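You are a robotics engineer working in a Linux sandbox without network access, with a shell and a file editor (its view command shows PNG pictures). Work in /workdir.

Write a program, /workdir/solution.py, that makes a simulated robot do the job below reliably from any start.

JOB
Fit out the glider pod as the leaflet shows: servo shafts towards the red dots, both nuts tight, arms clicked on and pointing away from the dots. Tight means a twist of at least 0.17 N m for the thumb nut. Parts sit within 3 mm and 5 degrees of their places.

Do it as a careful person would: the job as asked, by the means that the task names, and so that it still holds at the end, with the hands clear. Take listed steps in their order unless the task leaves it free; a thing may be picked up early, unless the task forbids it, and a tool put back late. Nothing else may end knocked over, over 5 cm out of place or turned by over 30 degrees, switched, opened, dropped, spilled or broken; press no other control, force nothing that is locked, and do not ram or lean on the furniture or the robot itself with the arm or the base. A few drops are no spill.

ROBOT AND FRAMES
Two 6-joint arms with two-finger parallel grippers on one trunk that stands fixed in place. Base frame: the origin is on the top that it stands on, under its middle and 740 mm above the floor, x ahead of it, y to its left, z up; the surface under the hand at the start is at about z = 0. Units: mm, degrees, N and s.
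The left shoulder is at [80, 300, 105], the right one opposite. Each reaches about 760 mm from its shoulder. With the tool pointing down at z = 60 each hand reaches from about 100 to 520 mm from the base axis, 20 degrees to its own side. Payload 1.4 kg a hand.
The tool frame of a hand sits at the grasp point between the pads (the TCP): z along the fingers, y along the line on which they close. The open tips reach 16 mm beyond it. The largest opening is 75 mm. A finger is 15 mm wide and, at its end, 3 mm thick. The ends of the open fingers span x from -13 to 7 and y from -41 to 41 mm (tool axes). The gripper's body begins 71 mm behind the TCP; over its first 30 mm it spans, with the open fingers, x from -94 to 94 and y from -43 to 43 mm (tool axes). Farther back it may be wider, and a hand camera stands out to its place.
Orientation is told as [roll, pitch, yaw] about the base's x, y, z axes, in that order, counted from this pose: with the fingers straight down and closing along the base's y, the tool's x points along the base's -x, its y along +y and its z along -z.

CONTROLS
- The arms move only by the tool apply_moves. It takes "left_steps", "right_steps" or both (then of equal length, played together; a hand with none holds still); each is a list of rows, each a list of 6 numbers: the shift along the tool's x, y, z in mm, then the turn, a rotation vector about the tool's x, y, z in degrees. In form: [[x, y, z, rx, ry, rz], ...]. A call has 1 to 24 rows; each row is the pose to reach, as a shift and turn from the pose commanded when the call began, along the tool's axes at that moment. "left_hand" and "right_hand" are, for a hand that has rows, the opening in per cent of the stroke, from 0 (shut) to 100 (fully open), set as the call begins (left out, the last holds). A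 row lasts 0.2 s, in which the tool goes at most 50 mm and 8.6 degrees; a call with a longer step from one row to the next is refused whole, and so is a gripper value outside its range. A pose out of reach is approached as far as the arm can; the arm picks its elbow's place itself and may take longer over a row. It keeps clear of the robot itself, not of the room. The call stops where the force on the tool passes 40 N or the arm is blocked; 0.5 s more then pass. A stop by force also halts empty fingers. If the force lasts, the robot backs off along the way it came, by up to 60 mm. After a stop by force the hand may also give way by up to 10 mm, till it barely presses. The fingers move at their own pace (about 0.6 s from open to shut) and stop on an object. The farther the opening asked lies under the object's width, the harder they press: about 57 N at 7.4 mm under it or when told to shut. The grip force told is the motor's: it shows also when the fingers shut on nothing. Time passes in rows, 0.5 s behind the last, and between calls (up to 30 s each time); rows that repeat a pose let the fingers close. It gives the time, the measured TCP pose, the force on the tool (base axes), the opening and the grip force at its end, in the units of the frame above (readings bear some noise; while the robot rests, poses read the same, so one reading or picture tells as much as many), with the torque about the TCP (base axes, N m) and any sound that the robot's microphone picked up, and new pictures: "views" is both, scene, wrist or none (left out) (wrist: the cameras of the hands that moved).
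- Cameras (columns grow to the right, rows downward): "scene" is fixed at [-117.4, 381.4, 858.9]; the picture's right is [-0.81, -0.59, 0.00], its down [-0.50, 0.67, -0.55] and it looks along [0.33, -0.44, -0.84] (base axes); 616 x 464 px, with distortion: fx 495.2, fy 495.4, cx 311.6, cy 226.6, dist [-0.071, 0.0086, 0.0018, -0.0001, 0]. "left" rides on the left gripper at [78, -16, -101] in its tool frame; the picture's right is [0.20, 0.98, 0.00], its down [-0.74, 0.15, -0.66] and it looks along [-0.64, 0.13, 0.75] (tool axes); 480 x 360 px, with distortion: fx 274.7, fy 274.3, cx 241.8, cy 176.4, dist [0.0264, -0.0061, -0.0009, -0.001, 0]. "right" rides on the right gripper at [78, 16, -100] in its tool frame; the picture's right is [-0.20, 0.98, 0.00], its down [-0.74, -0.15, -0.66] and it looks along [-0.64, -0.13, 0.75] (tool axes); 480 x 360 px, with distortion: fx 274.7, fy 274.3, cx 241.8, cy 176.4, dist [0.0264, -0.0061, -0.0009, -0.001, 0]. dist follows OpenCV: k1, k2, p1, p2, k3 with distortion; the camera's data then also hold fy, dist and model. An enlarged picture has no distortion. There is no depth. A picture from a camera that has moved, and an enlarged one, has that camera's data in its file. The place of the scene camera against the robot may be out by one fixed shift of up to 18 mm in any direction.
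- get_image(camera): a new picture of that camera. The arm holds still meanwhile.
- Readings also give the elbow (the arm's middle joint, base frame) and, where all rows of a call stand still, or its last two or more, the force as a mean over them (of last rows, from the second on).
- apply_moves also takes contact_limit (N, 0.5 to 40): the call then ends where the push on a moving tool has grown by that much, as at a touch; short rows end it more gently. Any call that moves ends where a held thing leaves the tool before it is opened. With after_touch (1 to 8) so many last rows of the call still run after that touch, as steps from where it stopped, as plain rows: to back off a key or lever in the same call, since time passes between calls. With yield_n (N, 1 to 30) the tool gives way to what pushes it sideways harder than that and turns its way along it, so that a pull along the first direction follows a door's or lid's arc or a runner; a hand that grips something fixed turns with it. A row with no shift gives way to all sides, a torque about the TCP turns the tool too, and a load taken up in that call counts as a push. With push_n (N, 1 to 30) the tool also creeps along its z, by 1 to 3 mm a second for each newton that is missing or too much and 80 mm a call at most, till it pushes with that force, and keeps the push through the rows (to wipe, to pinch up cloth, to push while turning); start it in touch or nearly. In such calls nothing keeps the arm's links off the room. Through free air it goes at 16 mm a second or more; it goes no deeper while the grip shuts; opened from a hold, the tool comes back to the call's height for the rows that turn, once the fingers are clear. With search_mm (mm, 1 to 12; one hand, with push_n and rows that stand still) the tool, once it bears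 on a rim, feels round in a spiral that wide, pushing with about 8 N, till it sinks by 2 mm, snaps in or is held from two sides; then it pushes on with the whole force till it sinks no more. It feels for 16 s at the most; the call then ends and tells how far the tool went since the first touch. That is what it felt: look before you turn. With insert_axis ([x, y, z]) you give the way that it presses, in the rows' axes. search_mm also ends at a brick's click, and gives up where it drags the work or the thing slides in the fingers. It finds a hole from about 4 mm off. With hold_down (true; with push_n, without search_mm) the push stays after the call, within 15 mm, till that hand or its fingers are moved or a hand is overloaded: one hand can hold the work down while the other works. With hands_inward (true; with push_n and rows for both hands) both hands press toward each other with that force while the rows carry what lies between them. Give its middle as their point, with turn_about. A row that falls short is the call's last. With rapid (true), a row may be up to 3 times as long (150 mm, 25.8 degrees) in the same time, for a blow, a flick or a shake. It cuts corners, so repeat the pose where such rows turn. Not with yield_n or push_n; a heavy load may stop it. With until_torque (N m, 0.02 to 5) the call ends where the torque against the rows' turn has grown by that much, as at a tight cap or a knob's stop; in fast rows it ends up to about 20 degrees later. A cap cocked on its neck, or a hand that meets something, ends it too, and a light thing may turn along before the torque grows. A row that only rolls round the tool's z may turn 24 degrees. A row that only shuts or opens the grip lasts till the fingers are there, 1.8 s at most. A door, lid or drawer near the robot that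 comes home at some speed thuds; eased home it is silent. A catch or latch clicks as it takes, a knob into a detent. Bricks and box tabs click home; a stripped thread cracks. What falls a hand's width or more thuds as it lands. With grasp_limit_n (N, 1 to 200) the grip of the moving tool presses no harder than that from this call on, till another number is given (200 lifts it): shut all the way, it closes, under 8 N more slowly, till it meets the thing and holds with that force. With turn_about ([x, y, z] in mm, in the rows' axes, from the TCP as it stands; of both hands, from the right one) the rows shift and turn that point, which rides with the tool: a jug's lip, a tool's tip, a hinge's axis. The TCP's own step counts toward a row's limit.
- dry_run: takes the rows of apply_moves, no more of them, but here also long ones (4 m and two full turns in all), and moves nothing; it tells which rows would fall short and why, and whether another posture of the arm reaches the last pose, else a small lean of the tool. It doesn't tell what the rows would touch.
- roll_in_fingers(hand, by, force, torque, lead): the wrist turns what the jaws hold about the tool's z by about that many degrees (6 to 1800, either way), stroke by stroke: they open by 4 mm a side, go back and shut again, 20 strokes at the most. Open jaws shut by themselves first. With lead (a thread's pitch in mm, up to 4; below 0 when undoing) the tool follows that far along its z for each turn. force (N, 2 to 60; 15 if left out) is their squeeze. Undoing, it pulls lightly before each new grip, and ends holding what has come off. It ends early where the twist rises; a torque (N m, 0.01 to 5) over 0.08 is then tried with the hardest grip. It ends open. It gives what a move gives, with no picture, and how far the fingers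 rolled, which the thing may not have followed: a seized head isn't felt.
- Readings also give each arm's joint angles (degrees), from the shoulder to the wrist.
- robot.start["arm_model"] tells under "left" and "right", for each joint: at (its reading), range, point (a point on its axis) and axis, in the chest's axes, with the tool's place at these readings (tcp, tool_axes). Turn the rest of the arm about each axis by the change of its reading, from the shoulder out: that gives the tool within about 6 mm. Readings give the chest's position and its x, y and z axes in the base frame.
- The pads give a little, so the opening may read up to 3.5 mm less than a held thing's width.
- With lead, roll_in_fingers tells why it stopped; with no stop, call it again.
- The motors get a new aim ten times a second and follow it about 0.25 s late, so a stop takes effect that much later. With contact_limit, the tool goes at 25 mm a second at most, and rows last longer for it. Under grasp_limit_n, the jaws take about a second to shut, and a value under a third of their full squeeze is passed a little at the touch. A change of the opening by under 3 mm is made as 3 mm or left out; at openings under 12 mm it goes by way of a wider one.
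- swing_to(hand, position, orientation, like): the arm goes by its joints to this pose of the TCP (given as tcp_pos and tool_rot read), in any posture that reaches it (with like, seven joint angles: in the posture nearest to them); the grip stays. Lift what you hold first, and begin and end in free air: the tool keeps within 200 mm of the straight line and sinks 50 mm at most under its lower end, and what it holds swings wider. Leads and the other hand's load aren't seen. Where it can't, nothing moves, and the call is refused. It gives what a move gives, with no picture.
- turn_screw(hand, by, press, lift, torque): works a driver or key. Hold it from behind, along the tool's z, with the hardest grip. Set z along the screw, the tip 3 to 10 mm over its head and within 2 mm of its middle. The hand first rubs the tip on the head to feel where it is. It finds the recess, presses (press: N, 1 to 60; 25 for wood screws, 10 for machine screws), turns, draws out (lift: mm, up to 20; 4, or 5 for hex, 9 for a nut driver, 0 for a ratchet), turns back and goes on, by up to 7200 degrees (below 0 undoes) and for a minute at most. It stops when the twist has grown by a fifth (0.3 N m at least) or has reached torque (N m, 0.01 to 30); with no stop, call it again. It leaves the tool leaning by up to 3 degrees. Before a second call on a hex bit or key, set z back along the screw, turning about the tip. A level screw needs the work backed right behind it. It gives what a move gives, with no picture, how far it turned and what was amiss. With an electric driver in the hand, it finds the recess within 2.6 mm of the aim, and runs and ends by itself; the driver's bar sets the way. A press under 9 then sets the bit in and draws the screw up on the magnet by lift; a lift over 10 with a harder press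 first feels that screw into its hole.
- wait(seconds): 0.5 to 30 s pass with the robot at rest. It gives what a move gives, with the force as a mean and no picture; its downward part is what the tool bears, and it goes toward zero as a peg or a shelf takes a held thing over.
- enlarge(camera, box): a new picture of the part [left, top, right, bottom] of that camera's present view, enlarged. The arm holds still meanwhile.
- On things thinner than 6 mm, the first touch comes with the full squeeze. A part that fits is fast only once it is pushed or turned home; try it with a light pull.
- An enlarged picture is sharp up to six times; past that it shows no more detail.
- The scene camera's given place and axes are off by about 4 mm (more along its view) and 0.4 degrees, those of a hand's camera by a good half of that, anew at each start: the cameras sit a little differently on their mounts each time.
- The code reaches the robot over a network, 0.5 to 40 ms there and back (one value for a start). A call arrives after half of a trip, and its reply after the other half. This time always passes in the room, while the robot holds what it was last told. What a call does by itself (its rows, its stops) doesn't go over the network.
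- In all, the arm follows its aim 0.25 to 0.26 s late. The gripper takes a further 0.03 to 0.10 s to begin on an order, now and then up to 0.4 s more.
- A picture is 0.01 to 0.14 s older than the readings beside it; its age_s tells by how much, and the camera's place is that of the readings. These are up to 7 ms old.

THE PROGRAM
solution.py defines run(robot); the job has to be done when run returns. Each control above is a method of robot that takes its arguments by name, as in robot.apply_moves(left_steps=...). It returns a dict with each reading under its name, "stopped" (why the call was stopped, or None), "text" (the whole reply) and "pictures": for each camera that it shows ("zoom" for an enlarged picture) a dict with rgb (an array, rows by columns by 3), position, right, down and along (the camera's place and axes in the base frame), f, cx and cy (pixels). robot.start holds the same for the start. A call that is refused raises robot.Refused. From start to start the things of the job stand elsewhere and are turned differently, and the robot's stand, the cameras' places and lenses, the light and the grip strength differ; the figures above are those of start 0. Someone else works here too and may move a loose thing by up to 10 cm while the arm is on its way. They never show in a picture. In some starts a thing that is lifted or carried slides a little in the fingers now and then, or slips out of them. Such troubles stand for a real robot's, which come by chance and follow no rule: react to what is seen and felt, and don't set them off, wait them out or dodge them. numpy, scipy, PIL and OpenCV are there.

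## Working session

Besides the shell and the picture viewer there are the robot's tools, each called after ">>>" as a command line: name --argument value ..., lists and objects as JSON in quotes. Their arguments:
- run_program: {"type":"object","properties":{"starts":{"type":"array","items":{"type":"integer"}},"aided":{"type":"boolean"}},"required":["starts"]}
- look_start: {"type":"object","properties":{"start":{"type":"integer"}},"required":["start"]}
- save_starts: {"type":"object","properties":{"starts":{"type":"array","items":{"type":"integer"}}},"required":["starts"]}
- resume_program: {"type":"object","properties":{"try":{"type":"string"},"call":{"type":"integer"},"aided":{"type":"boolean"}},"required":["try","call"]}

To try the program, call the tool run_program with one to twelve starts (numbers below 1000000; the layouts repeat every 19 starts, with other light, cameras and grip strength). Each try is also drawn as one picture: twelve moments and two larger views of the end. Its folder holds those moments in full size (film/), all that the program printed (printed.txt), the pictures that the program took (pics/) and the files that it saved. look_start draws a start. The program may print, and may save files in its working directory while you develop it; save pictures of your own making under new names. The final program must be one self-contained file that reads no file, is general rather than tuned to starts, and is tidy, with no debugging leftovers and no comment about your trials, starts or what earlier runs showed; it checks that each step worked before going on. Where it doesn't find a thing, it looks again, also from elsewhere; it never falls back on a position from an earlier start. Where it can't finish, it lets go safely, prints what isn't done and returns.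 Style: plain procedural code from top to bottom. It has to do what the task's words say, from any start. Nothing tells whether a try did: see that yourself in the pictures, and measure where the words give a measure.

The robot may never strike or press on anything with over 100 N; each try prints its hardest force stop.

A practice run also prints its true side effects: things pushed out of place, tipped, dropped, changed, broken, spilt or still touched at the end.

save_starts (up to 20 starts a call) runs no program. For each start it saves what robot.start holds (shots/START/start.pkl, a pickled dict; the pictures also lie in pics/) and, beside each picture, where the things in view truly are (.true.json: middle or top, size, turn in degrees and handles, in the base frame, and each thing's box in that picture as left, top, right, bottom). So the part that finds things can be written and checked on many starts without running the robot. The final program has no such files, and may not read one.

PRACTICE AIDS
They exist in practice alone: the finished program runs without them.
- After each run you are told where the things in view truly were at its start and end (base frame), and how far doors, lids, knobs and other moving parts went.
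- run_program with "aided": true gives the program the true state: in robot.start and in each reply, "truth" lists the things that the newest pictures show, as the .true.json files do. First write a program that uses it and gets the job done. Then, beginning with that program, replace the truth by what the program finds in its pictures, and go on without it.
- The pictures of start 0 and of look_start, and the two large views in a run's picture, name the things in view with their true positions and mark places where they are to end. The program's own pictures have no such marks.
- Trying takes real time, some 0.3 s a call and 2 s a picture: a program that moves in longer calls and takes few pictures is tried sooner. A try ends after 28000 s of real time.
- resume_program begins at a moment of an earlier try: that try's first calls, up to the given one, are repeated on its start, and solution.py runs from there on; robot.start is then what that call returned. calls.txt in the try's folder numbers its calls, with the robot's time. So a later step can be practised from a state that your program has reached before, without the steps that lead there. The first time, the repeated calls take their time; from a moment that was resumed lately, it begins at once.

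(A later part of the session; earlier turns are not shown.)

```bash
cd /workdir && cat src/b_edges.py src/c_vision.py
```

```text
# ---------------------------------------------------------------- the things' outlines
# An outline is a list of edge points: place, direction along and inward, the height of the edge where its
# wall faces the camera, and the mix of red, green and blue that rises from the outside to the inside.
# A solid is a box: its pose and its half sizes.

BRIGHT, DARK, ANY = np.ones(3) / 3, -np.ones(3) / 3, np.zeros(3)
RED, BLUE, BRASS = np.array([0.8, -0.8, 0.0]), np.array([-0.25, -0.25, 0.8]), np.array([0.7, 0.0, -0.7])
YELLOW = np.array([0.2, 0.4, -0.8])
DECK = 56.2
POCKETS = (-45, 0, 45)
STUDS = (-90, 90)
BAY = 152


def edge(start, end, height, colour, foot=None, gap=3.0):
    """Points along a level edge that has the inside on its left."""
    start, end = np.array(start, float), np.array(end, float)
    length = norm(end - start)
    count = max(2, round(length / gap))
    dx, dy = (end - start) / length
    return np.array([[*(start + (end - start) * (k + 0.5) / count), height, dx, dy, 0, -dy, dx, 0,
                      height if foot is None else foot, *colour] for k in range(count)])


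def polygon(corners, height, colour, foot=None, gap=3.0):
    return np.vstack([edge(a, b, height, colour, foot, gap) for a, b in zip(corners, corners[1:] + corners[:1])])


def box_corners(x, y, half_x, half_y):
    return [(x - half_x, y - half_y), (x + half_x, y - half_y), (x + half_x, y + half_y), (x - half_x, y + half_y)]


def circle(x, y, radius, height, colour, foot=None, count=12, arc=(0, 360)):
    angles = np.radians(arc[0] + (arc[1] - arc[0]) * (np.arange(count) + 0.5) / count)
    return np.array([[x + radius * c, y + radius * s, height, -s, c, 0, -c, -s, 0,
                      height if foot is None else foot, *colour] for c, s in zip(np.cos(angles), np.sin(angles))])


def ridge(corners, inward, colour, gap=2.0):
    """Points along a line through corners in space."""
    rows = []
    for start, end in zip(np.array(corners[:-1], float), np.array(corners[1:], float)):
        count = max(2, round(norm(end - start) / gap))
        for k in range(count):
            point = start + (end - start) * (k + 0.5) / count
            rows.append([*point, *(end - start) / norm(end - start), *inward, point[2], *colour])
    return np.array(rows)


def solid(xs, ys, zs):
    limits = np.array([xs, ys, zs], float)
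    return shifted(*limits.mean(1)), abs(limits[:, 1] - limits[:, 0]) / 2


def finger_outline(width):
    rows = []
    for side in (-1, 1):
        back = [(6.5, side * (width / 2 + y), z) for y, z in ((3.25, 12.4), (5.65, -0.7), (7.9, -12.1), (13.2, -24.6))]
        pad = [(x, side * width / 2, z) for x, z in ((4.5, 15), (-4.3, 14.9), (-6.1, 13), (-16.5, 1.4), (-23.5, -8.4))]
        rows += [ridge(back, (0, -side, 0), DARK), ridge(pad, (0, side, 0), DARK)]
    return np.vstack(rows)


def finger_sections(width, side):
    """The corners of a finger's cross-sections from its tip up, in the tool frame."""
    return np.array([[(x, side * (width / 2 + y), z) for x in (6.5, rear) for y in (0, thick)]
                     for z, rear, thick in ((15, -5.5, 3), (2, -17, 5.5), (-12, -27, 8), (-25, -34, 13), (-52, -52, 30),
                                            (-72, -60, 30))])


def pod_outline():
    rows = [polygon(box_corners(0, BAY, 18.4, 30), DECK, DARK, gap=5),
            polygon(box_corners(0, 2.5, 35, 112.5), DECK, BLUE, gap=8)]
    for y in POCKETS:
        rows += [polygon(box_corners(0, y, 20.3, 10.3), DECK, DARK), circle(31, y, 2.6, DECK, RED, count=8)]
    return np.vstack(rows + [circle(0, y, 7, DECK + 1.5, BLUE, DECK) for y in STUDS])


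def servo_outline():
    rows = [polygon(box_corners(-7.95, 0, 9.55, 8.05), 39.1, BRIGHT, gap=2), circle(10.1, 0, 2.45, 45.3, BRASS, 41.7, count=10)]
    for end in (-1, 1):
        rows += [circle(end * 24, y, 1.85, 29.4, BRASS, count=8) for y in (-4.8, 4.8)]
        for height, up in ((10.7, 1), (20.6, -1)):
            rows += [ridge([(-17, end * 10.1, height), (17, end * 10.1, height)], (0, 0, up), BLUE, 5),
                     ridge([(end * 20.1, -7, height), (end * 20.1, 7, height)], (0, 0, up), BLUE, 5)]
    return np.vstack(rows)


def frame_outline():
    corners = [(64, -28), (101, -11), (101, 11), (64, 28)]
    rows = [polygon(corners + [(-x, -y) for x, y in corners], 4, RED, 0, gap=6)]
    rows += [polygon(box_corners(x, 0, 10.65, 20.65), 0, -RED, 4, gap=4) for x in POCKETS]
    return np.vstack(rows + [circle(x, 0, 3, 4, DARK, count=8) for x in STUDS])


def nut_outline():
    return np.vstack([circle(0, 0, 12, 13, YELLOW, 5.4, count=32), circle(0, 0, 2.85, 13, ANY)])


def arm_outline():
    rows = [circle(0, 0, 5.8, 9.7, BRIGHT, 0, count=14, arc=(-120, 120)), edge((-27, 1), (-27, -1), 9.5, BRIGHT, 6.5),
            edge((-6, 4.55), (-23, 2.9), 9.5, BRIGHT, 6.5, gap=2), edge((-23, -2.9), (-6, -4.55), 9.5, BRIGHT, 6.5, gap=2)]
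    return np.vstack(rows + [circle(x, 0, 0.8, 9.5, DARK, count=4) for x in (-12, -16, -20, -24)])


def battery_outline():
    rows = []
    for end in (-1, 1):
        rows += [edge((end * 21, -end * 6), (end * 21, end * 6), 29, BRIGHT, gap=1.2),
                 edge((end * 18, end * 8.85), (-end * 18, end * 8.85), 29, BRIGHT, gap=2.5)]
    return np.vstack(rows)


OUTLINES = {"pod": pod_outline(), "servo": servo_outline(), "frame": frame_outline(), "nut": nut_outline(),
            "arm": arm_outline(), "battery": battery_outline()}
SOLIDS = {
    "pod": [solid((-38, 38), (-135, 185), (0, DECK)), solid((-24, 24), (-175, 215), (0, 50))],
    "servo": [solid((-20, 20), (-10, 10), (0, 39)), solid((-27, 27), (-8.8, 8.8), (26.8, 29.4))],
    "frame": [solid((end * x0, end * x1), (-y, y), (0, 4)) for end in (-1, 1)
              for x0, x1, y in ((9, 36, 28), (54, 70, 28), (70, 86, 22), (86, 101, 15))]
    + [solid((-66, 66), (side * 19, side * 29), (0, 4)) for side in (-1, 1)],
    "nut": [solid((-9, 9), (-9, 9), (0, 13))],
    "arm": [solid((-4.5, 4.5), (-4.5, 4.5), (0, 9.5)), solid((-26, 0), (-3, 3), (6.5, 9.5))],
    "battery": [solid((-26, 26), (-14.5, 14.5), (0, 29))],
}


# ---------------------------------------------------------------- fitting outlines to pictures

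def pixels(view, points):
    """Where points, given in the camera's frame, lie in its picture."""
    depth = np.maximum(points[..., 2], 1.0)
    x, y = points[..., 0] / depth, points[..., 1] / depth
    k1, k2, p1, p2, _ = view.dist
    r2 = np.minimum(x * x + y * y, 2.0)
    grow = 1 + k1 * r2 + k2 * r2 * r2
    u = x * grow + 2 * p1 * x * y + p2 * (r2 + 2 * x * x)
    v = y * grow + 2 * p2 * x * y + p1 * (r2 + 2 * y * y)
    return np.stack([view.fx * u + view.cx, view.fy * v + view.cy], -1)


def new_view(picture, camera):
    return SimpleNamespace(
        rgb=picture["rgb"].astype(np.float32), camera=camera, fx=picture["f"], fy=picture.get("fy", picture["f"]),
        cx=picture["cx"], cy=picture["cy"], dist=np.asarray(picture.get("dist", np.zeros(5)), float), hidden=None)


def in_sight(view, uv, border=3):
    """Which of these pixels lie in the picture and are not covered by the hand."""
    rows, columns = view.rgb.shape[:2]
    u, v = uv[..., 0], uv[..., 1]
    inside = (u > border) & (u < columns - 1 - border) & (v > border) & (v < rows - 1 - border)
    if view.hidden is not None:
        inside &= ~view.hidden[np.clip(v, 0, rows - 1).astype(int), np.clip(u, 0, columns - 1).astype(int)]
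    return inside


def covered_by_hand(view, tool, width):
    """The part of the picture that the fingers and the gripper's body cover."""
    hulls = [[(x, y, z) for x in (-62, 4) for y in (-70, 70) for z in (-58, -100)]]
    for side in (-1, 1):
        sections = finger_sections(width, side)
        hulls += [np.vstack(pair) for pair in zip(sections, sections[1:])]
    mask = np.zeros(view.rgb.shape[:2], np.uint8)
    for hull in hulls:
        corners = cv2.convexHull(pixels(view, carried(inv(view.camera) @ tool, hull)).astype(np.int32))
        cv2.fillConvexPoly(mask, corners, 1)
    return cv2.dilate(mask, np.ones((round(view.fx / 110) * 2 + 1,) * 2, np.uint8)) > 0


def behind(points, eye, solids):
    """Which points are hidden from the eye by one of the solids."""
    hidden = np.zeros(len(points), bool)
    for pose, half in solids:
        start, end = carried(inv(pose), points), carried(inv(pose), eye)
        way = np.where(abs(end - start) < 1e-6, 1e-6, end - start)
        one, other = (0.7 - half - start) / way, (half - 0.7 - start) / way
        enter, leave = np.minimum(one, other).max(1), np.maximum(one, other).min(1)
        hidden |= (enter < leave) & (leave > 0) & (enter < 1)
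    return hidden


def edge_places(view, outline, pose):
    """The outline's points as the view sees them: in the thing's frame, in pixels, the way inward and pixels per mm."""
    to_camera = inv(view.camera) @ pose
    eye = inv(to_camera)[:3, 3]
    points, along, inward = outline[:, 0:3].copy(), outline[:, 3:6], outline[:, 6:9]
    facing = ((eye - points) * inward).sum(1) < 0
    points[:, 2] = np.where(facing, outline[:, 9], points[:, 2])
    seen = carried(to_camera, points)
    uv = pixels(view, seen)
    tangent = pixels(view, carried(to_camera, points + 0.1 * along)) - uv
    across = tangent[:, ::-1] * (1, -1) / np.maximum(norm(tangent, axis=1), 1e-9)[:, None]
    zoom = ((pixels(view, carried(to_camera, points + 0.1 * inward)) - uv) * across).sum(1) / 0.1
    return points, uv, across * np.sign(zoom)[:, None], abs(zoom)


def visible_part(view, outline, pose, solids):
    points, uv, _, zoom = edge_places(view, outline, pose)
    depth = carried(inv(view.camera) @ pose, points)[:, 2]
    clear = ~behind(carried(pose, points), view.camera[:3, 3], solids)
    return outline[clear & in_sight(view, uv) & (depth > 20) & (zoom * depth > 0.25 * view.fx)]


def find_edges(view, uv, across, colours, reach):
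    """How far inward from each pixel, within its reach, the colour changes most as expected; and by how much."""
    steps = np.linspace(-1, 1, 25)[None] * reach[:, None]
    half = np.maximum(0.9, reach / 10)[:, None]
    sideways = across[:, ::-1] * (1, -1)
    change = 0
    for sign in (1, -1):
        for lane in (-1, 0, 1):
            at = (uv + lane * sideways)[:, None] + across[:, None] * (steps + sign * half)[..., None]
            samples = cv2.remap(view.rgb, at.astype(np.float32), None, cv2.INTER_LINEAR, borderMode=cv2.BORDER_REPLICATE)
            change = change + sign * samples / 3
    rise = np.where(colours.any(1)[:, None], np.einsum("nsc,nc->ns", change, colours), norm(change, axis=2) / 2)
    favoured = rise * (1 - 0.4 * np.linspace(-1, 1, 25) ** 2)
    peak = np.zeros(rise.shape, bool)
    peak[:, 1:-1] = (rise[:, 1:-1] >= rise[:, :-2]) & (rise[:, 1:-1] >= rise[:, 2:])
    best = np.clip(np.argmax(np.where(peak, favoured, -1e9), 1), 1, 23)
    row = np.arange(len(uv))
    before, top, after = rise[row, best - 1], rise[row, best], rise[row, best + 1]
    fine = np.clip(0.5 * (before - after) / np.minimum(before - 2 * top + after, -1e-6), -1, 1)
    return steps[row, best] + fine * reach / 12, np.where(peak[row, best], top, 0)


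def fit(views, outline, guess, spread, reach, solids=(), pivot=np.eye(4)):
    """Moves a thing from its guessed pose till its outline lies on the edges in the views.

    spread tells how far it may be off along and about the axes of the pivot (a pose in its own frame), and
    reach (mm) how far edges are looked for at first. Points behind the solids are left out.
    Gives the pose, the share of the points in sight that found their edge, and their number.
    """
    pose, stiffness = guess, 1 / np.asarray(spread, float) ** 2
    reaches = [reach * 0.6 ** k for k in range(9) if reach * 0.6 ** k > 0.9] + [0.8, 0.8]
    nudges = [pivot @ shifted(*step) @ inv(pivot) for step in np.eye(6) * 0.01]
    parts = [visible_part(view, outline, guess, solids) for view in views]
    for reach in reaches:
        slopes, misses, scales = [], [], []
        for view, part in zip(views, parts):
            if not len(part):
                continue
            points, uv, across, zoom = edge_places(view, part, pose)
            span = np.maximum(reach * zoom, 2.0)
            offset, rise = find_edges(view, uv, across, part[:, 10:13], span)
            good = (rise > 9) & in_sight(view, uv)
            to_camera = inv(view.camera) @ pose
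            moved = [((pixels(view, carried(to_camera @ nudge, points)) - uv) * across).sum(1) / 0.01 for nudge in nudges]
            slopes.append(np.array(moved).T[good])
            misses.append(offset[good])
            scales.append(span[good] / 4)
        if sum(map(len, misses)) < 6:
            return SimpleNamespace(pose=guess, share=0.0, hits=0)
        slopes, misses, scales = np.vstack(slopes), np.concatenate(misses), np.concatenate(scales)
        strayed, step = as_step(inv(guess @ pivot) @ pose @ pivot), np.zeros(6)
        for soften in (3, 2, 1.3, 1, 1):
            weights = 1 / (1 + ((misses - slopes @ step) / (scales * soften)) ** 2) ** 2 / scales ** 2
            step = np.linalg.solve(slopes.T @ (slopes * weights[:, None]) + np.diag(stiffness),
                                   slopes.T @ (weights * misses) - stiffness * strayed)
        pose = pose @ pivot @ shifted(*step) @ inv(pivot)
    hits = int((abs(misses - slopes @ step) < 1.5 * scales).sum())
    return SimpleNamespace(pose=pose, share=hits / sum(map(len, parts)), hits=hits)


# ---------------------------------------------------------------- spotting things in a picture

def on_plane(view, uv, height):
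    """Where the lines of sight through these pixels meet a level plane."""
    matrix = np.array([[view.fx, 0, view.cx], [0, view.fy, view.cy], [0, 0, 1]])
    flat = cv2.undistortPoints(np.asarray(uv, float).reshape(-1, 1, 2), matrix, view.dist)[:, 0]
    rays = np.c_[flat, np.ones(len(flat))] @ view.camera[:3, :3].T
    return view.camera[:3, 3] + rays * ((height - view.camera[2, 3]) / np.minimum(rays[:, 2], -0.05))[:, None]


def whiteness(rgb):
    return rgb.min(2)


def redness(rgb):
    return (rgb[..., 0] - rgb[..., 1]) / (rgb[..., 0] + rgb[..., 1] + 20)


def brassiness(rgb):
    return (rgb[..., 0] - rgb[..., 2]) / (rgb[..., 0] + rgb[..., 2] + 20)


def patches(view, measure, levels, height, size):
    """The poses on the table under level patches or holes of this length and width."""
    values, found = measure(cv2.GaussianBlur(view.rgb, (0, 0), 0.7)), []
    for level in levels:
        for contour in cv2.findContours((values > level).astype(np.uint8), cv2.RETR_LIST, cv2.CHAIN_APPROX_SIMPLE)[0]:
            if cv2.contourArea(contour) < 25 or not in_sight(view, contour[:, 0], 0).all():
                continue
            (x, y), sides, angle = cv2.minAreaRect(on_plane(view, contour, height)[:, :2].astype(np.float32))
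            pose = shifted(x, y, rz=angle if sides[0] > sides[1] else angle + 90)
            fitting = (abs(np.sort(sides)[::-1] - size) < 2 + 0.25 * np.array(size)).all()
            if fitting and norm(view.camera[:2, 3] - (x, y)) < 450 and all(apart(pose, other) > 2 for other in found):
                found.append(pose)
    return found


# How each kind shows: a measure of colour, its levels, the patch's height and size, and the thing's poses from there.
WHITE_LEVELS = (190, 160, 130, 100, 220)
MARKS = {
    "pod": (whiteness, (100, 70, 130), DECK, (40.6, 20.6),
            [shifted(rz=turn) @ shifted(y=y) for turn in (0, 180) for y in POCKETS]),
    "servo": (whiteness, WHITE_LEVELS, 39, (19, 16), [shifted(rz=turn) @ shifted(8) for turn in (0, 90, 180, 270)]),
    "frame": (redness, (0.3,), 18, (41, 20), [shifted(0, y, 16, rz=90) for y in POCKETS]),
    "nut": (brassiness, (0.3, 0.12, 0.5), 11, (26, 23), [shifted()]),
    "arm": (whiteness, WHITE_LEVELS, 24, (34, 14), [shifted(z=16, rz=turn) @ shifted(10.5) for turn in (0, 180)]),
    "battery": (whiteness, WHITE_LEVELS, 29, (42, 18), [shifted()]),
}


def spot(view, kind, spread=(4, 4, 3, 0.7, 0.7, 8)):
    """The fits of this kind's outline at all patches that could belong to it."""
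    measure, levels, height, size, offsets = MARKS[kind]
    found = []
    for patch in patches(view, measure, levels, height, size):
        fits = [fit([view], OUTLINES[kind], patch @ offset, spread, 4,
                    [(patch @ offset @ pose, half) for pose, half in SOLIDS[kind]]) for offset in offsets]
        found.append(max(fits, key=lambda one: one.hits * one.share))
    return found
```

```bash
cd /workdir && cat src/x_dev.py src/x_exp.py src/x_res.py dev.sh build.sh tmp/ov.py tmp/lib0.py; ls runs/020_start100 runs/020_start100/film
```

```text
import pickle,time,sys,os
np.set_printoptions(precision=2,suppress=True,linewidth=200)
VIEWS=[];NCALL=[0];LAST={};FITS=[]
def say(*a): print(*[('%.2f'%x if isinstance(x,float) else x) for x in a],file=LOG,flush=True)
LOG=open('log.txt','w')
class Spy:
    def __init__(s,r): s.r=r;s.start=r.start;s.Refused=r.Refused
    def __getattr__(s,n):
        def f(**k):
            NCALL[0]+=1;rep=getattr(s.r,n)(**k)
            if 'truth' in rep and rep['truth']: LAST['truth']=rep['truth']
            if 't' in rep: LAST['reply']={a:b for a,b in rep.items() if a!='pictures'}
            extra=[l for l in rep['text'].split('\n') if not l.strip().startswith(('t:','left_','right_','chest','left joints allow','right joints allow')) and l.strip()] if 't' in rep else []
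            if rep.get('stopped') or extra: say('  #%d'%NCALL[0],n,'STOP' if rep.get('stopped') else '',rep.get('stopped') or '',' | '.join(extra)[:500])
            return rep
        return f
_look=look
def look(*a,**k):
    v=_look(*a,**k);VIEWS.append([SimpleNamespace(**{**vars(x),'rgb':x.rgb.astype(np.uint8),'hand':x.hand.name}) for x in v])
    for x in v: x.index=len(VIEWS)-1
    return v
_fit=fit
def fit(views,outline,guess,spread,reach,solids=(),pivot=np.eye(4)):
    f=_fit(views,outline,guess,spread,reach,solids,pivot);who=sys._getframe(1).f_code.co_name
    if who not in('<listcomp>','spot','<genexpr>'):
        say('    v%d'%views[0].index,who,'sh',float(f.share),f.hits,as_step(inv(guess@pivot)@f.pose@pivot))
        FITS.append(dict(view=views[0].index,who=who,cams=[v.camera for v in views],outline=outline,guess=guess,spread=spread,reach=reach,solids=list(solids),pivot=pivot,pose=f.pose))
    return f
def dump(job):
    r=job.robot;job.robot=None;pickle.dump((VIEWS,FITS,job),open('views.pkl','wb'));job.robot=r
def checkpoint(job,*more):
    r=job.robot;job.robot=None;pickle.dump((job,more),open('ck_%d.pkl'%NCALL[0],'wb'));job.robot=r;say('CK',NCALL[0])
def restore(robot,run,call):
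    job,more=pickle.load(open('/workdir/runs/%s/ck_%d.pkl'%(run,call),'rb'));job.robot=Spy(robot);NCALL[0]=call
    if 'left_tcp_pos' in robot.start: [take_readings(h,robot.start) for h in job.hands]
    return (job,*more)
def state(hand,tag='',goal=None):
    r=LAST['reply'];h=hand.name
    say('  #%d'%NCALL[0],tag,'' if goal is None else as_step(inv(goal)@true_tool(hand)@(hand.held.in_hand if hand.held else np.eye(4))),'F',np.array(r[h+'_ft_force']),'M',np.array(r[h+'_moment']),'w',r[h+'_gripper_width'],r[h+'_grasp_force'],'t',r['t'])
def truth(name):
    for t in LAST.get('truth',[]):
        if name in t['name']: say('     truth',t['name'],t['centre'],t['yaw'],t['tilt'],t['foot_top_z'])
def spy(name,after):
    f=globals()[name]
    def g(*a,**k):
        r=f(*a,**k);after(r,*a,**k);return r
    globals()[name]=g
spy('twist',lambda r,job,hand,turn: say('    twist',turn,r,hand.width))
spy('choose',lambda w,job,kind,goal: say('WAY #%d'%NCALL[0],kind,w.hand.name,w.grip.width,w.grip.lean,w.final,w.thing.pose[:3,3],float(yaw_of(w.thing.pose))))
spy('pick',lambda r,job,w: state(w.hand,'pick %s'%r))
spy('line_up',lambda r,job,h,p: state(h,'lined %s'%r,p))
spy('push',lambda r,job,h,f,**k: state(h,'push %s %s'%(f,k or ''),LAST['goal']))
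spy('enter',lambda r,job,w: state(w.hand,'enter %s'%r,w.pose))
spy('screw_down',lambda r,job,w: say('  screw',r))
spy('click_on',lambda r,job,w: state(w.hand,'click %s'%r,w.pose))
spy('in_place',lambda r,job,h,t,g: say('  in_place',r,as_step(inv(g)@t.pose)))
spy('survey',lambda r,job,h,*a: say('  survey',h.name))
spy('take_stock',lambda r,job: (say('stock',[(t.kind,*np.round(t.pose[:2,3]).astype(int).tolist()) for t in job.things]),checkpoint(job)))
spy('fit_part',lambda r,job,k,g: checkpoint(job))
_install=install
def install(job,way): LAST['goal']=way.pose;return _install(job,way)
_new_job=new_job
def new_job(robot):
    if RESUME:
        job=restore(robot,*RESUME)[0];job.heard=[]
    else: job=_new_job(Spy(robot))
    LAST['job']=job;return job
_take_stock=take_stock
def take_stock(job):
    if not RESUME: _take_stock(job)
_fit_part=fit_part
def fit_part(job,kind,goal):
    if not any(t.state=='fitted' and t.kind==kind and apart(t.pose,goal)<15 for t in job.things): _fit_part(job,kind,goal)
_run=run
def run(robot):
    try: _run(robot)
    finally: dump(LAST['job']);say('END',NCALL[0])
RESUME=None
#!/bin/bash
# dev.sh [RUN CALL]: builds the logging version, optionally resuming from a checkpoint
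cd /workdir
if [ -n "$1" ]; then echo "RESUME=('$1',$2)" > src/x_res.py; else echo "RESUME=None" > src/x_res.py; fi
./build.sh src/x_dev.py src/x_exp.py src/x_res.py; date
#!/bin/bash
# build.sh [extra dev files]: concatenates the sources into solution.py
cd /workdir
cat src/[a-h]_*.py "$@" > solution.py && python -m py_compile solution.py && wc -l solution.py
# ov.py RUN ncols view[:0|1] ...  overlays all logged fits of these views
from lib0 import *
import sys
V,F,job=pickle.load(open(f'/workdir/runs/{sys.argv[1]}/views.pkl','rb'));ims=[]
for a in sys.argv[3:]:
    i,j=(list(map(int,a.split(':')))+[-1])[:2];v=V[i][j];im=bright(v.rgb).copy()
    if v.hidden is not None: cv2.drawContours(im,cv2.findContours(v.hidden.astype(np.uint8),0,1)[0],-1,(0,120,255),1)
    for f,col in zip([f for f in F if f['view']==i],[(255,0,255),(0,255,255),(255,128,0),(0,255,0)]*3):
        v.camera=f['cams'][j]
        for u in edge_places(v,visible_part(v,f['outline'],f['guess'],f['solids']),f['pose'])[1]: cv2.circle(im,(int(u[0]*8),int(u[1]*8)),8,col,-1,cv2.LINE_AA,3)
    cv2.putText(im,a,(3,14),0,0.5,(255,0,255),1);ims.append(im)
tile(ims,int(sys.argv[2]))
import glob as _g
exec(''.join(open(f).read() for f in sorted(_g.glob('/workdir/src/[a-h]_*.py'))))
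import pickle
from PIL import Image
np.set_printoptions(precision=2,suppress=True,linewidth=200)
from vis import tile
def bright(rgb): return np.clip(255*(rgb/255.)**.75,0,255).astype(np.uint8)
def overlay(view,outline,pose,sc=1,solids=()):
    im=cv2.resize(bright(view.rgb),None,fx=sc,fy=sc,interpolation=cv2.INTER_CUBIC)
    for u in (edge_places(view,visible_part(view,outline,pose,solids),pose)[1]+.5)*sc-.5: cv2.circle(im,(int(u[0]*8),int(u[1]*8)),8,(255,0,255),-1,cv2.LINE_AA,3)
    return im
runs/020_start100:
calls.txt
ck_120.pkl
ck_173.pkl
ck_221.pkl
ck_268.pkl
ck_321.pkl
ck_701.pkl
film
film.png
log.txt
pics
printed.txt
solution.py
views.pkl

runs/020_start100/film:
00_0s.png
01_35s.png
02_86s.png
03_131s.png
04_191s.png
05_266s.png
06_423s.png
07_583s.png
08_732s.png
09_862s.png
10_1068s.png
11_1216s.png
```

```bash
cd /workdir && awk '/^CK 701/{f=1} f' runs/020_start100/log.txt | cut -c1-220 | head -70; cat runs/020_start100/printed.txt | head
```

```text
CK 701
WAY #701 nut left 24 0 True [403.27 -48.13   0.14] 8.04
    v131 find_again sh 0.74 65 [ 0.43  1.05 -3.16  0.   -0.    0.  ]
    v131 find_again sh 0.73 64 [ 0.41  0.99 -2.97  0.   -0.    0.  ]
    v132 find_again sh 0.88 77 [-2.13 -1.65  2.28 -0.   -0.   -0.  ]
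    v132 find_again sh 0.85 75 [-2.13 -1.67  2.31 -0.   -0.   -0.  ]
    v133 find_held sh 0.78 69 [-1.07  0.13  0.    0.01  0.   -0.08]
  #717 pick True  F [-1.7  1.2 -1.1] M [-0.01  0.   -0.03] w 23.20 59.30 t 926.50
    v134 find_held sh 0.44 39 [-0.02  0.01 -0.   -0.   -0.    0.  ]
    v134 relocate sh 0.80 263 [-0.05 -0.44  0.04 -0.24 -0.31  0.21]
    v135 find_held sh 0.40 35 [ 0.02  0.07 -0.   -0.   -0.   -0.02]
    v135 find_held sh 0.42 37 [ 0.53 -0.05 -0.8   0.    0.23  0.01]
    v135 find_held sh 0.42 37 [ 0.53 -0.05 -0.8   0.02  0.05  0.01]
  #727 lined False [-0.11  0.25  4.51 -0.05 -0.25 -0.19] F [-0.3  0.4 -0.1] M [ 0.02  0.03 -0.01] w 23.20 59.60 t 937.50
  #727 enter False [-0.11  0.25 19.01 -0.05 -0.25 -0.19] F [-0.3  0.4 -0.1] M [ 0.02  0.03 -0.01] w 23.20 59.60 t 937.50
    v136 find_held sh 0.75 66 [ 0.02 -0.01  0.    0.    0.   -0.06]
    v137 find_again sh 0.91 80 [ 0.1   0.14  0.17 -0.    0.    0.  ]
    v137 find_again sh 0.92 81 [ 0.12  0.19  0.09 -0.    0.    0.  ]
WAY #739 nut left 24 0 True [403.39 -49.5   -1.97] 8.19
    v138 find_again sh 0.75 66 [ 1.97 -0.17 -2.24  0.   -0.    0.  ]
    v138 find_again sh 0.76 67 [ 2.06 -0.04 -2.61  0.   -0.    0.  ]
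    v139 find_again sh 0.88 77 [-1.95 -1.25  3.71 -0.   -0.   -0.  ]
    v139 find_again sh 0.88 77 [-1.95 -1.24  3.71 -0.   -0.   -0.  ]
    v140 find_held sh 0.80 70 [0.89 0.07 0.   0.01 0.   0.05]
  #754 pick True  F [-2.2  2.  -0.7] M [-0.03  0.01  0.01] w 23.20 58.60 t 963.00
    v141 find_held sh 0.43 38 [ 0.03  0.07 -0.    0.    0.    0.01]
    v141 relocate sh 0.78 259 [ 0.33  0.07  0.3  -0.22 -0.24  0.05]
    v142 find_held sh 0.43 38 [ 0.02  0.02 -0.   -0.    0.   -0.01]
    v142 relocate sh 0.84 259 [-0.03 -0.45  0.01 -0.06  0.15  0.01]
    v143 find_held sh 0.42 37 [-0.   -0.04 -0.    0.    0.    0.01]
    v143 find_held sh 0.42 37 [ 0.89 -0.19 -1.49  0.   -0.22 -0.01]
    v143 find_held sh 0.42 37 [ 0.98 -0.21 -1.62  0.03 -0.47 -0.01]
  #768 lined False [-0.09 -0.7   1.91 -0.07 -0.01 -0.12] F [ 1.  -1.   0.4] M [0.01 0.05 0.02] w 23.20 58.20 t 975.90
  #768 enter False [-0.09 -0.7  16.41 -0.07 -0.01 -0.12] F [ 1.  -1.   0.4] M [0.01 0.05 0.02] w 23.20 58.20 t 975.90
    v144 find_held sh 0.72 63 [-0.04 -0.03  0.    0.    0.    0.01]
    v145 find_again sh 0.89 78 [ 0.53  0.63 -0.03 -0.   -0.    0.  ]
    v145 find_again sh 0.89 78 [ 0.55  0.67 -0.09 -0.   -0.    0.  ]
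WAY #780 nut left 24 0 True [405.56 -51.51  -1.31] 7.98
    v146 find_again sh 0.73 64 [ 1.49 -0.25 -3.14  0.   -0.    0.  ]
    v146 find_again sh 0.73 64 [ 1.29 -0.57 -2.29  0.   -0.    0.  ]
    v147 find_again sh 0.84 74 [-1.98 -0.72  2.49 -0.   -0.   -0.  ]
    v147 find_again sh 0.83 73 [-1.96 -0.68  2.43 -0.   -0.   -0.  ]
    v148 find_held sh 0.74 65 [ 0.62 -0.02  0.    0.    0.    0.07]
  #795 pick True  F [-1.6  1.4 -0.7] M [-0.04  0.02  0.01] w 23.20 59.40 t 1002.50
    v149 find_held sh 0.48 42 [ 0.05  0.05 -0.    0.    0.    0.03]
    v149 relocate sh 0.81 252 [-0.04  0.45  0.16 -0.12 -0.07  0.01]
    v150 find_held sh 0.36 32 [ 0.05  0.03 -0.   -0.    0.   -0.  ]
    v150 find_held sh 0.35 31 [ 0.86 -0.13 -1.37 -0.02 -0.28  0.02]
    v150 find_held sh 0.35 31 [ 0.98 -0.16 -1.54 -0.2  -0.38  0.03]
  #805 lined False [-0.55 -1.01  2.53  0.03 -0.17 -0.22] F [-0.1 -1.3  0. ] M [ 0.01 -0.01  0.01] w 23.20 58.90 t 1013.40
  #805 enter False [-0.55 -1.01 17.03  0.03 -0.17 -0.22] F [-0.1 -1.3  0. ] M [ 0.01 -0.01  0.01] w 23.20 58.90 t 1013.40
    v151 find_held sh 0.74 65 [ 0.01 -0.03  0.    0.    0.    0.12]
    v152 find_again sh 0.89 78 [ 0.27  0.08  0.45 -0.   -0.    0.  ]
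    v152 find_again sh 0.89 78 [ 0.28  0.07  0.46 -0.   -0.    0.  ]
WAY #817 nut left 24 0 True [406.05 -52.1   -1.82] 7.98
    v153 find_again sh 0.75 66 [ 3.49  0.73 -1.84  0.   -0.    0.  ]
    v153 find_again sh 0.77 68 [ 3.41  0.63 -1.51  0.   -0.    0.  ]
    v154 find_again sh 0.89 78 [-1.34  0.4   1.91 -0.   -0.    0.  ]
    v154 find_again sh 0.90 79 [-1.35  0.36  1.97 -0.   -0.    0.  ]
    v155 find_held sh 0.77 68 [ 0.78  0.07  0.    0.01  0.   -0.06]
  #832 pick True  F [ 0.4 -0.4  0.4] M [-0.08 -0.01 -0.02] w 22.90 58.70 t 1038.70
    v156 find_held sh 0.48 42 [ 0.04  0.05 -0.    0.    0.   -0.01]
    v156 relocate sh 0.81 271 [-0.03 -0.49  0.17 -0.13 -0.1   0.13]
    v157 find_held sh 0.44 39 [-0.01  0.05 -0.   -0.    0.   -0.01]
    v157 relocate sh 0.86 266 [ 0.33  0.01  0.03  0.04 -0.02  0.01]
    v158 find_held sh 0.41 36 [ 0.02  0.01 -0.   -0.    0.   -0.01]
    v158 find_held sh 0.39 34 [ 0.56 -0.16 -0.93 -0.01 -0.39 -0.01]
    v158 find_held sh 0.39 34 [ 0.63 -0.17 -1.06 -0.08 -0.97 -0.01]
  #846 lined False [ 0.41  0.02  1.75 -0.05 -0.04 -0.1 ] F [1.3 0.5 0.1] M [-0.01 -0.01 -0.03] w 22.90 58.60 t 1051.40
  #846 enter False [ 0.41  0.02 16.25 -0.05 -0.04 -0.1 ] F [1.3 0.5 0.1] M [-0.01 -0.01 -0.03] w 22.90 58.60 t 1051.40
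Not done: the nut doesn't go into its place
```

```bash
cd /workdir/tmp && OMP_NUM_THREADS=1 python ov.py 020_start100 3 132:0 132:1 133:1 134:0 134:1 135:1
```

```text
(no output)
```

View /workdir/tmp/a.png

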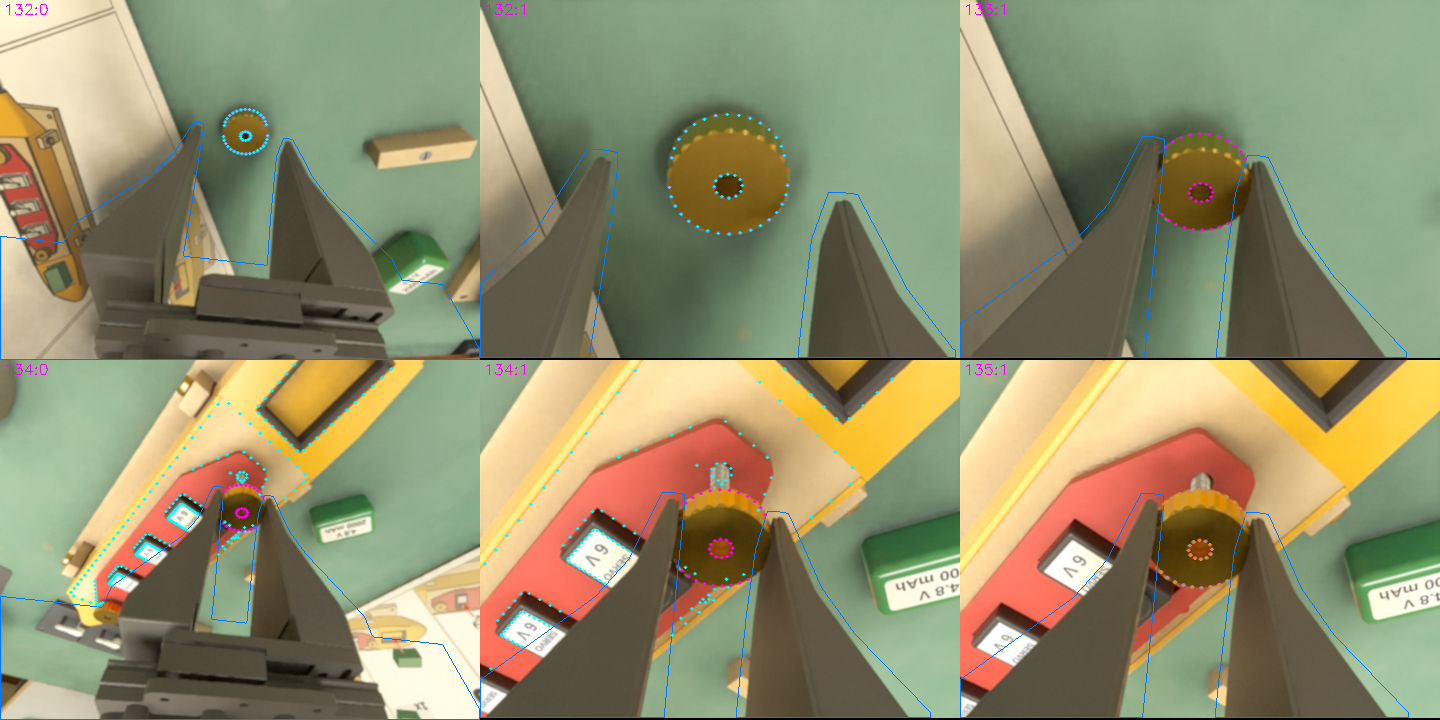

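```bash
cd /workdir && for n in 102 104 105 107; do echo == $n; grep -v '^    v' runs/020_start$n/log.txt | grep -v twist | awk '/WAY.*frame/{f=1} f' | cut -c1-150 | head -16; done
```

```text
== 102
WAY #235 frame right 56 0 True [409.74 -79.16  17.08] 90.27
  #252 pick True  F [ 1.   0.8 -1.5] M [ 0.03 -0.05  0.01] w 54.70 57.80 t 293.10
  #281 lined True [ 0.49 -0.71  0.23  0.16 -0.08 -0.09] F [-0.3 -0.7 -1.7] M [0.06 0.01 0.05] w 54.70 57.80 t 311.20
  #283 push 10  [ 0.07 -0.52 -0.42 -0.36 -0.65 -0.09] F [ 2.6  3.8 11.1] M [-0.26  0.37  0.02] w 54.70 58.30 t 315.90
  #286 enter True [-0.21 -0.51  0.28 -0.36 -0.65 -0.09] F [ 0.3 -0.1  2.4] M [-0.01  0.1   0.01] w 54.70 57.90 t 318.90
  in_place True [-0.55 -0.11  0.62  0.21  0.05 -0.15]
CK 291
WAY #291 nut right 24 0 True [ 495.09 -147.55   -1.27] 36.16
  #306 pick True  F [-1.9 -1.8 -0.9] M [-0.02 -0.03  0.  ] w 22.80 58.20 t 335.10
  #323 lined True [-0.39  0.07  0.35  0.03 -0.05  0.09] F [-1.1 -1.5 -1.2] M [-0.01  0.   -0.02] w 22.80 57.80 t 345.50
  #325 enter True [ 0.08 -0.94  4.87 -0.1  -0.03  0.29] F [-0.9  0.9  2. ] M [-0.06  0.    0.01] w 22.80 58.40 t 348.20
  #410 apply_moves STOP stopped in row 3 (right hand): the torque grew by the amount asked; the commanded pose is now the measured one stopped in row 
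  screw True
  in_place False [ 0.03 -0.01 -0.26  0.    0.01  0.  ]
WAY #426 nut right 24 0 True [ 352.99 -160.23   -1.36] 45.29
  #441 pick True  F [ 0.   0.4 -1.6] M [0.01 0.   0.02] w 23.80 57.90 t 600.70
== 104
WAY #286 frame left 56 0 True [412.44   4.7   17.33] -90.60
  #301 pick True  F [-0.6  1.2 -1.3] M [-0.01 -0.04  0.02] w 54.80 54.70 t 329.30
  #322 lined True [-0.46  0.37 -0.95 -0.2   0.04  0.25] F [ 0.1 -0.3  0.5] M [ 0.03 -0.03  0.03] w 54.80 55.10 t 343.50
  #324 push 10  [ 0.54  1.31  7.85  0.39 -0.76  0.26] F [ 1.6 -3.  11.8] M [-0.03  0.13  0.01] w 54.80 55.00 t 348.00
  #325 apply_moves   the left tool went since the first touch: [-0.6, 0.2, -6.8]
  #325 push 10 {'search_mm': 3} [0.23 0.77 1.09 0.72 0.64 0.16] F [-2.2 -1.   5.4] M [0.4  0.07 0.03] w 54.80 55.30 t 364.80
  #328 enter True [-0.11  0.86  0.8   0.72  0.74  0.06] F [-2.3  1.2  2.3] M [ 0.25 -0.02  0.02] w 54.80 55.40 t 367.50
  in_place True [-0.24  0.67  0.02  0.15 -0.07 -0.07]
CK 333
WAY #333 nut right 24 0 True [ 485.98 -101.52   -1.4 ] 179.22
  #350 pick True  F [-0.4 -0.3 -1.7] M [ 0.05  0.   -0.01] w 23.80 54.90 t 390.60
  #360 lined False [-0.39 -0.03  5.15 -0.17 -0.16 -0.02] F [ 0.7  0.4 -1.5] M [ 0.01 -0.03  0.  ] w 23.80 54.90 t 401.90
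  #360 enter False [-0.39 -0.03 19.65 -0.17 -0.16 -0.02] F [ 0.7  0.4 -1.5] M [ 0.01 -0.03  0.  ] w 23.80 54.90 t 401.90
WAY #372 nut right 24 0 True [ 483.46 -103.75    0.71] 179.13
  #387 pick True  F [ 1.6 -0.3 -0.3] M [0. 0. 0.] w 23.80 55.30 t 428.90
  #397 lined False [-0.26  0.36  4.39 -0.12 -0.18  0.17] F [ 1.8  2.8 -0.3] M [-0.01 -0.01 -0.04] w 23.80 55.30 t 440.20
== 105
WAY #259 frame right 56 0 True [412.25 -50.54  16.84] 90.82
  #276 pick True  F [-2.5 -1.7 -1. ] M [-0.02 -0.03  0.02] w 54.90 50.70 t 317.10
  #305 lined True [-0.59 -0.51 -1.24 -0.21 -0.06 -0.01] F [ 1.4  2.2 -0.7] M [0.01 0.01 0.  ] w 54.90 51.00 t 334.70
  #307 enter True [-0.81 -0.47 -0.33 -0.41 -0.26 -0.1 ] F [1.3 1.2 1.6] M [-0.06  0.07 -0.03] w 54.90 50.80 t 337.90
  in_place True [-0.55 -0.24 -0.02  0.26  0.04 -0.11]
CK 312
WAY #312 nut right 24 0 True [ 479.8  -205.3    -3.37] 28.94
  #327 pick True  F [1.6 0.7 0.2] M [ 0.    0.01 -0.01] w 23.80 51.30 t 354.20
  #336 lined False [-0.31  0.07  1.68 -0.02 -0.12  0.05] F [2.3 1.5 0.4] M [-0.01  0.    0.02] w 23.80 50.60 t 360.90
  #336 enter False [-0.31  0.07 16.18 -0.02 -0.12  0.05] F [2.3 1.5 0.4] M [-0.01  0.    0.02] w 23.80 50.60 t 360.90
WAY #347 nut right 24 0 True [ 473.56 -205.11    0.57] 28.79
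  #355 pick False  F [1.9 0.6 0.3] M [0.01 0.03 0.02] w 43.80 0.10 t 379.70
WAY #355 nut right 24 0 True [ 270.68 -358.08    4.29] 146.39
  #372 pick True  F [ 1.  -0.5 -0.5] M [ 0.01  0.02 -0.03] w 23.80 50.90 t 402.30
  #386 lined False [-0.22  0.24  1.23 -0.14 -0.11 -0.16] F [ 1.1 -0.3  0.1] M [-0.01 -0.02  0.01] w 23.80 51.80 t 416.90
  #386 enter False [-0.22  0.24 15.73 -0.14 -0.11 -0.16] F [ 1.1 -0.3  0.1] M [-0.01 -0.02  0.01] w 23.80 51.80 t 416.90
== 107
WAY #239 frame left 56 0 True [419.42  -2.15  16.83] 91.63
  #254 pick True  F [-0.1  0.3 -1.1] M [ 0.   -0.01 -0.01] w 55.00 60.20 t 286.60
  #283 lined True [ 0.67  0.16 -1.54  0.01 -0.15  0.12] F [ 0.2  0.3 -1.4] M [ 0.01  0.   -0.01] w 55.00 60.60 t 304.90
  #285 push 10  [-0.29 -1.27  3.17 -0.5   0.22  0.23] F [ 2.1 -2.6 10.8] M [0.06 0.2  0.02] w 55.00 59.80 t 309.50
  #286 apply_moves   the left tool went since the first touch: [-0.2, 0.1, 0.3]
  #286 push 10 {'search_mm': 3} [ 0.06 -1.26  3.02 -1.13  0.47  0.55] F [-1.8  0.6  9.4] M [ 0.1   0.26 -0.07] w 55.00 60.00 t 326.30
  #320 lined True [ 0.68  0.41 -0.45  0.11  0.    0.12] F [ 1.  -0.9 -0.8] M [ 0.    0.02 -0.02] w 55.00 59.40 t 348.80
  #322 push 10  [-1.03 -0.59  5.29 -0.19  0.29  0.13] F [ 1.2 -1.9 10.8] M [0.11 0.41 0.02] w 55.00 60.00 t 353.40
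  #323 apply_moves   the left tool went since the first touch: [0.0, -0.1, -2.0]
  #323 push 10 {'search_mm': 3} [-1.43 -0.43  2.82 -0.39 -0.03 -0.18] F [-2.4  1.6  9.9] M [0.02 0.13 0.12] w 55.00 60.10 t 370.10
  #357 lined True [ 2.54 17.38  8.65  3.8  -0.08 -0.05] F [-17.3  -2.   20.5] M [ 0.   -0.05 -0.04] w 55.00 59.70 t 393.90
  #358 apply_moves STOP stopped in row 13 (left hand): the force on the tool passed its limit at 41 N (the readings are from after the stop); the comm
  #359 apply_moves   stops so far: 1, the hardest at 41 N
  #359 push 10  [-0.02 18.49 22.37  4.17  0.22  0.16] F [ 1.  -3.2  9.6] M [ 0.1 -0.1  0. ] w 55.00 60.20 t 399.10
  #360 apply_moves   the left tool went since the first touch: [0.0, -0.2, -1.4] | stops so far: 1, the hardest at 41 N
  #360 push 10 {'search_mm': 3} [-1.04 18.84 20.02  1.56 -0.56  0.42] F [-2.3  1.1  9.2] M [ 0.12 -0.23  0.  ] w 55.00 60.10 t 415.80
```

```bash
cd /workdir && for n in 109 110; do echo == $n; cat runs/020_start$n/log.txt | grep -v twist | awk '/WAY.*frame/{f=1} f' | cut -c1-190 | head -42; done
```

```text
== 109
WAY #266 frame right 56 0 True [319.52 -79.12  16.21] 90.71
    v65 find_again sh 0.99 163 [-0.11  0.43  0.32 -0.    0.03 -0.13]
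    v65 find_again sh 0.99 163 [-0.12  0.44  0.34 -0.    0.03 -0.14]
    v65 find_again sh 0.99 163 [ 0.1   0.08 -0.24 -0.    0.03  0.03]
    v65 find_again sh 0.99 163 [ 0.09  0.07 -0.23 -0.    0.03  0.04]
    v66 find_again sh 1.00 192 [ 0.34  0.51 -0.01 -0.01  0.06  0.1 ]
    v66 find_again sh 1.00 192 [ 0.34  0.52 -0.   -0.    0.06  0.09]
    v66 find_again sh 1.00 192 [ 0.07 -0.03 -0.2  -0.01  0.06  0.05]
    v66 find_again sh 1.00 192 [ 0.06 -0.01 -0.19 -0.01  0.06  0.05]
    v66 find_again sh 1.00 192 [ 0.07 -0.01 -0.18 -0.01  0.06  0.04]
    v67 find_held sh 0.90 142 [ 0.4   0.03 -0.51  0.27  0.16  0.04]
  #281 pick True  F [ 0.3 -0.2 -1.6] M [-0.02 -0.02  0.01] w 54.90 52.10 t 321.80
    v68 find_held sh 0.91 144 [ 0.01 -0.    0.05 -0.14  0.02 -0.01]
    v68 relocate sh 0.90 260 [-0.04  0.48  0.06  0.36 -0.18 -0.02]
    v69 find_held sh 0.94 148 [-0.03 -0.02  0.03  0.11 -0.02  0.  ]
    v69 relocate sh 0.88 138 [ 0.42 -1.21  0.22 -0.47 -0.03  0.12]
    v70 find_held sh 0.92 145 [-0.   -0.01 -0.   -0.01 -0.01  0.01]
    v70 relocate sh 0.87 166 [-0.11 -0.09  0.53 -0.42  0.09  0.05]
    v71 find_held sh 0.92 145 [ 0.01 -0.   -0.01  0.    0.02  0.01]
    v71 relocate sh 0.91 172 [ 0.   -0.09  0.11 -0.12  0.04  0.01]
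    v72 find_held sh 0.94 148 [ 0.01  0.03 -0.02  0.01  0.   -0.01]
    v72 relocate sh 0.92 187 [-0.24  0.79 -0.29  0.01  0.05 -0.16]
    v73 find_held sh 0.91 144 [-0.   -0.01 -0.02 -0.02  0.03  0.01]
    v73 relocate sh 0.91 194 [-0.08  0.28 -0.17  0.32 -0.01 -0.01]
    v74 find_held sh 0.91 144 [ 0.08 -0.03 -0.13  0.01  0.07 -0.02]
    v74 relocate sh 0.92 201 [ 0.05  0.39  0.13 -0.08 -0.01 -0.03]
  #310 lined True [-0.26 -0.31 -0.54  0.4   0.21 -0.16] F [-0.4 -2.1 -1.1] M [ 0.   -0.01  0.01] w 54.90 52.00 t 339.80
  #312 enter True [ 0.73  0.35  1.33 -0.02  0.21 -0.06] F [0.8 0.4 2.6] M [0.07 0.   0.05] w 54.90 51.50 t 343.20
    v75 relocate sh 0.88 306 [ 1.   -0.63 -0.14  0.79 -0.   -0.02]
    v75 in_place sh 0.92 146 [ 0.19  0.57  1.31  0.27  0.26 -0.18]
  in_place True [ 0.19  0.57  1.31  0.27  0.26 -0.18]
CK 317
WAY #317 nut right 24 0 True [ 233.63 -305.36    5.66] 99.03
    v76 find_again sh 0.12 11 [-0.6  -1.09 -1.49  0.   -0.    0.  ]
    v76 find_again sh 0.34 30 [ 4.13 -1.53  0.33  0.   -0.    0.  ]
  #321 pick False  F [1.5 0.2 0.3] M [0.   0.03 0.01] w 54.90 52.00 t 352.60
WAY #321 nut right 24 0 True [ 214.63 -173.11    2.82] 104.71
  #322 apply_moves   the right upper arm leant on something, up to 19 N
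  #323 apply_moves   the right upper arm leant on something, up to 27 N
    v77 find_again sh 0.00 0 [-0.  0.  0.  0.  0.  0.]
    v77 find_again sh 0.00 0 [-0.  0.  0.  0.  0.  0.]
  #326 pick False  F [ 0.3 -0.5 -1.7] M [-0.05 -0.01  0.01] w 54.90 52.60 t 362.50
== 110
WAY #275 frame right 56 0 True [ 308.58 -131.68   17.27] -92.90
    v66 find_again sh 0.97 188 [ 0.59 -0.04 -0.47  0.   -0.03 -0.15]
    v66 find_again sh 0.97 188 [ 0.59 -0.04 -0.48  0.   -0.03 -0.15]
    v66 find_again sh 0.96 221 [-0.12 -0.1  -0.14  0.   -0.03  0.03]
    v66 find_again sh 0.97 222 [-0.09 -0.11 -0.09  0.   -0.03  0.04]
    v67 find_again sh 0.99 223 [ 0.14 -0.34 -0.11  0.01 -0.04  0.1 ]
    v67 find_again sh 0.99 223 [ 0.14 -0.34 -0.11  0.01 -0.04  0.1 ]
    v67 find_again sh 0.99 198 [-0.03 -0.02 -0.07  0.01 -0.04  0.03]
    v67 find_again sh 1.00 199 [-0.04 -0.02 -0.09  0.01 -0.04  0.03]
    v67 find_again sh 1.00 199 [-0.03 -0.01 -0.08  0.01 -0.04  0.03]
    v68 find_held sh 0.92 146 [ 0.2  -0.01 -0.33  0.19  0.04  0.06]
  #290 pick True  F [-0.8 -0.5 -1.6] M [-0.02 -0.03  0.01] w 54.80 53.10 t 346.30
    v69 find_held sh 0.92 146 [ 0.02 -0.01 -0.   -0.13  0.01 -0.02]
    v69 relocate sh 0.91 271 [ 0.21  0.46 -0.04 -0.26 -0.18 -0.12]
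    v70 find_held sh 0.92 146 [-0.05 -0.    0.04  0.16 -0.04  0.01]
    v70 relocate sh 0.84 150 [ 0.38 -1.11  0.17  0.    0.14  0.37]
    v71 find_held sh 0.93 147 [ 0.02  0.02 -0.05  0.04  0.03 -0.  ]
    v71 relocate sh 0.81 160 [ 0.2  -0.   -0.24  0.13 -0.42 -0.04]
    v72 find_held sh 0.92 146 [-0.   -0.02  0.   -0.05 -0.01  0.01]
    v72 relocate sh 0.88 131 [-0.03 -0.19 -0.    0.07 -0.14 -0.07]
    v73 find_held sh 0.92 145 [ 0.03 -0.01 -0.01 -0.1   0.02  0.  ]
    v73 relocate sh 0.88 175 [-0.08  0.25 -0.12 -0.05  0.15 -0.03]
    v74 find_held sh 0.92 146 [-0.04  0.02  0.01  0.13 -0.    0.  ]
    v74 relocate sh 0.89 202 [-0.29  0.69  0.26 -0.06 -0.01 -0.16]
    v75 find_held sh 0.92 146 [-0.   -0.01  0.01  0.02 -0.02 -0.  ]
    v75 relocate sh 0.87 189 [-0.24  0.37  0.14 -0.16 -0.05 -0.03]
  #319 lined True [ 0.74  0.33 -0.53  0.24  0.09 -0.21] F [ 0.  -0.8 -0.9] M [ 0.03  0.02 -0.02] w 54.80 53.20 t 363.70
  #323 enter True [-0.04  0.46  1.55  0.45  0.18 -0.21] F [ 0.6 -0.4  0.5] M [-0.01  0.03  0.01] w 54.80 53.20 t 368.60
    v76 relocate sh 0.91 297 [ 2.   -0.37 -1.19  0.19  0.38 -0.01]
    v76 in_place sh 0.94 144 [-0.02  0.23  0.4  -0.14 -0.26 -0.33]
  in_place True [-0.02  0.23  0.4  -0.14 -0.26 -0.33]
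CK 328
WAY #328 nut right 24 0 True [ 351.51 -341.05   -0.22] 148.40
    v77 find_again sh 0.47 41 [ 3.78 -3.44 -0.73  0.   -0.   -0.  ]
    v77 find_again sh 0.49 43 [ 3.7  -4.16  1.15  0.   -0.   -0.  ]
  #333 pick False  F [-0.7 -0.3 -1.1] M [-0.02  0.   -0.02] w 54.80 52.80 t 384.00
WAY #333 nut right 24 0 True [ 368.25 -219.86   -0.1 ] 38.76
    v78 find_again sh 0.25 22 [ 2.38  4.67 -1.   -0.    0.    0.  ]
    v78 find_again sh 0.25 22 [ 1.33  5.08  1.84 -0.    0.   -0.  ]
  #338 pick False  F [-2.6  0.4 -0.8] M [-0.01  0.   -0.03] w 54.80 52.80 t 393.50
  survey left
  survey right
```

```bash
cd /workdir/tmp && OMP_NUM_THREADS=1 python ov.py 020_start109 3 66:1 67:0 74:0 75:0 75:1 76:0; sed -n 308,322p ../runs/020_start109/calls.txt | cut -c1-330
```

```text
308 339.8 s wait
309 339.8 s get_image
310 339.9 s enlarge
311 342.2 s apply_moves
312 343.2 s apply_moves
313 344.1 s apply_moves
314 345.3 s apply_moves
315 346.3 s wait
316 346.4 s get_image
317 346.4 s enlarge
318 351.6 s apply_moves
319 352.6 s wait
320 352.7 s get_image
321 352.7 s enlarge
322 358.9 s apply_moves
```

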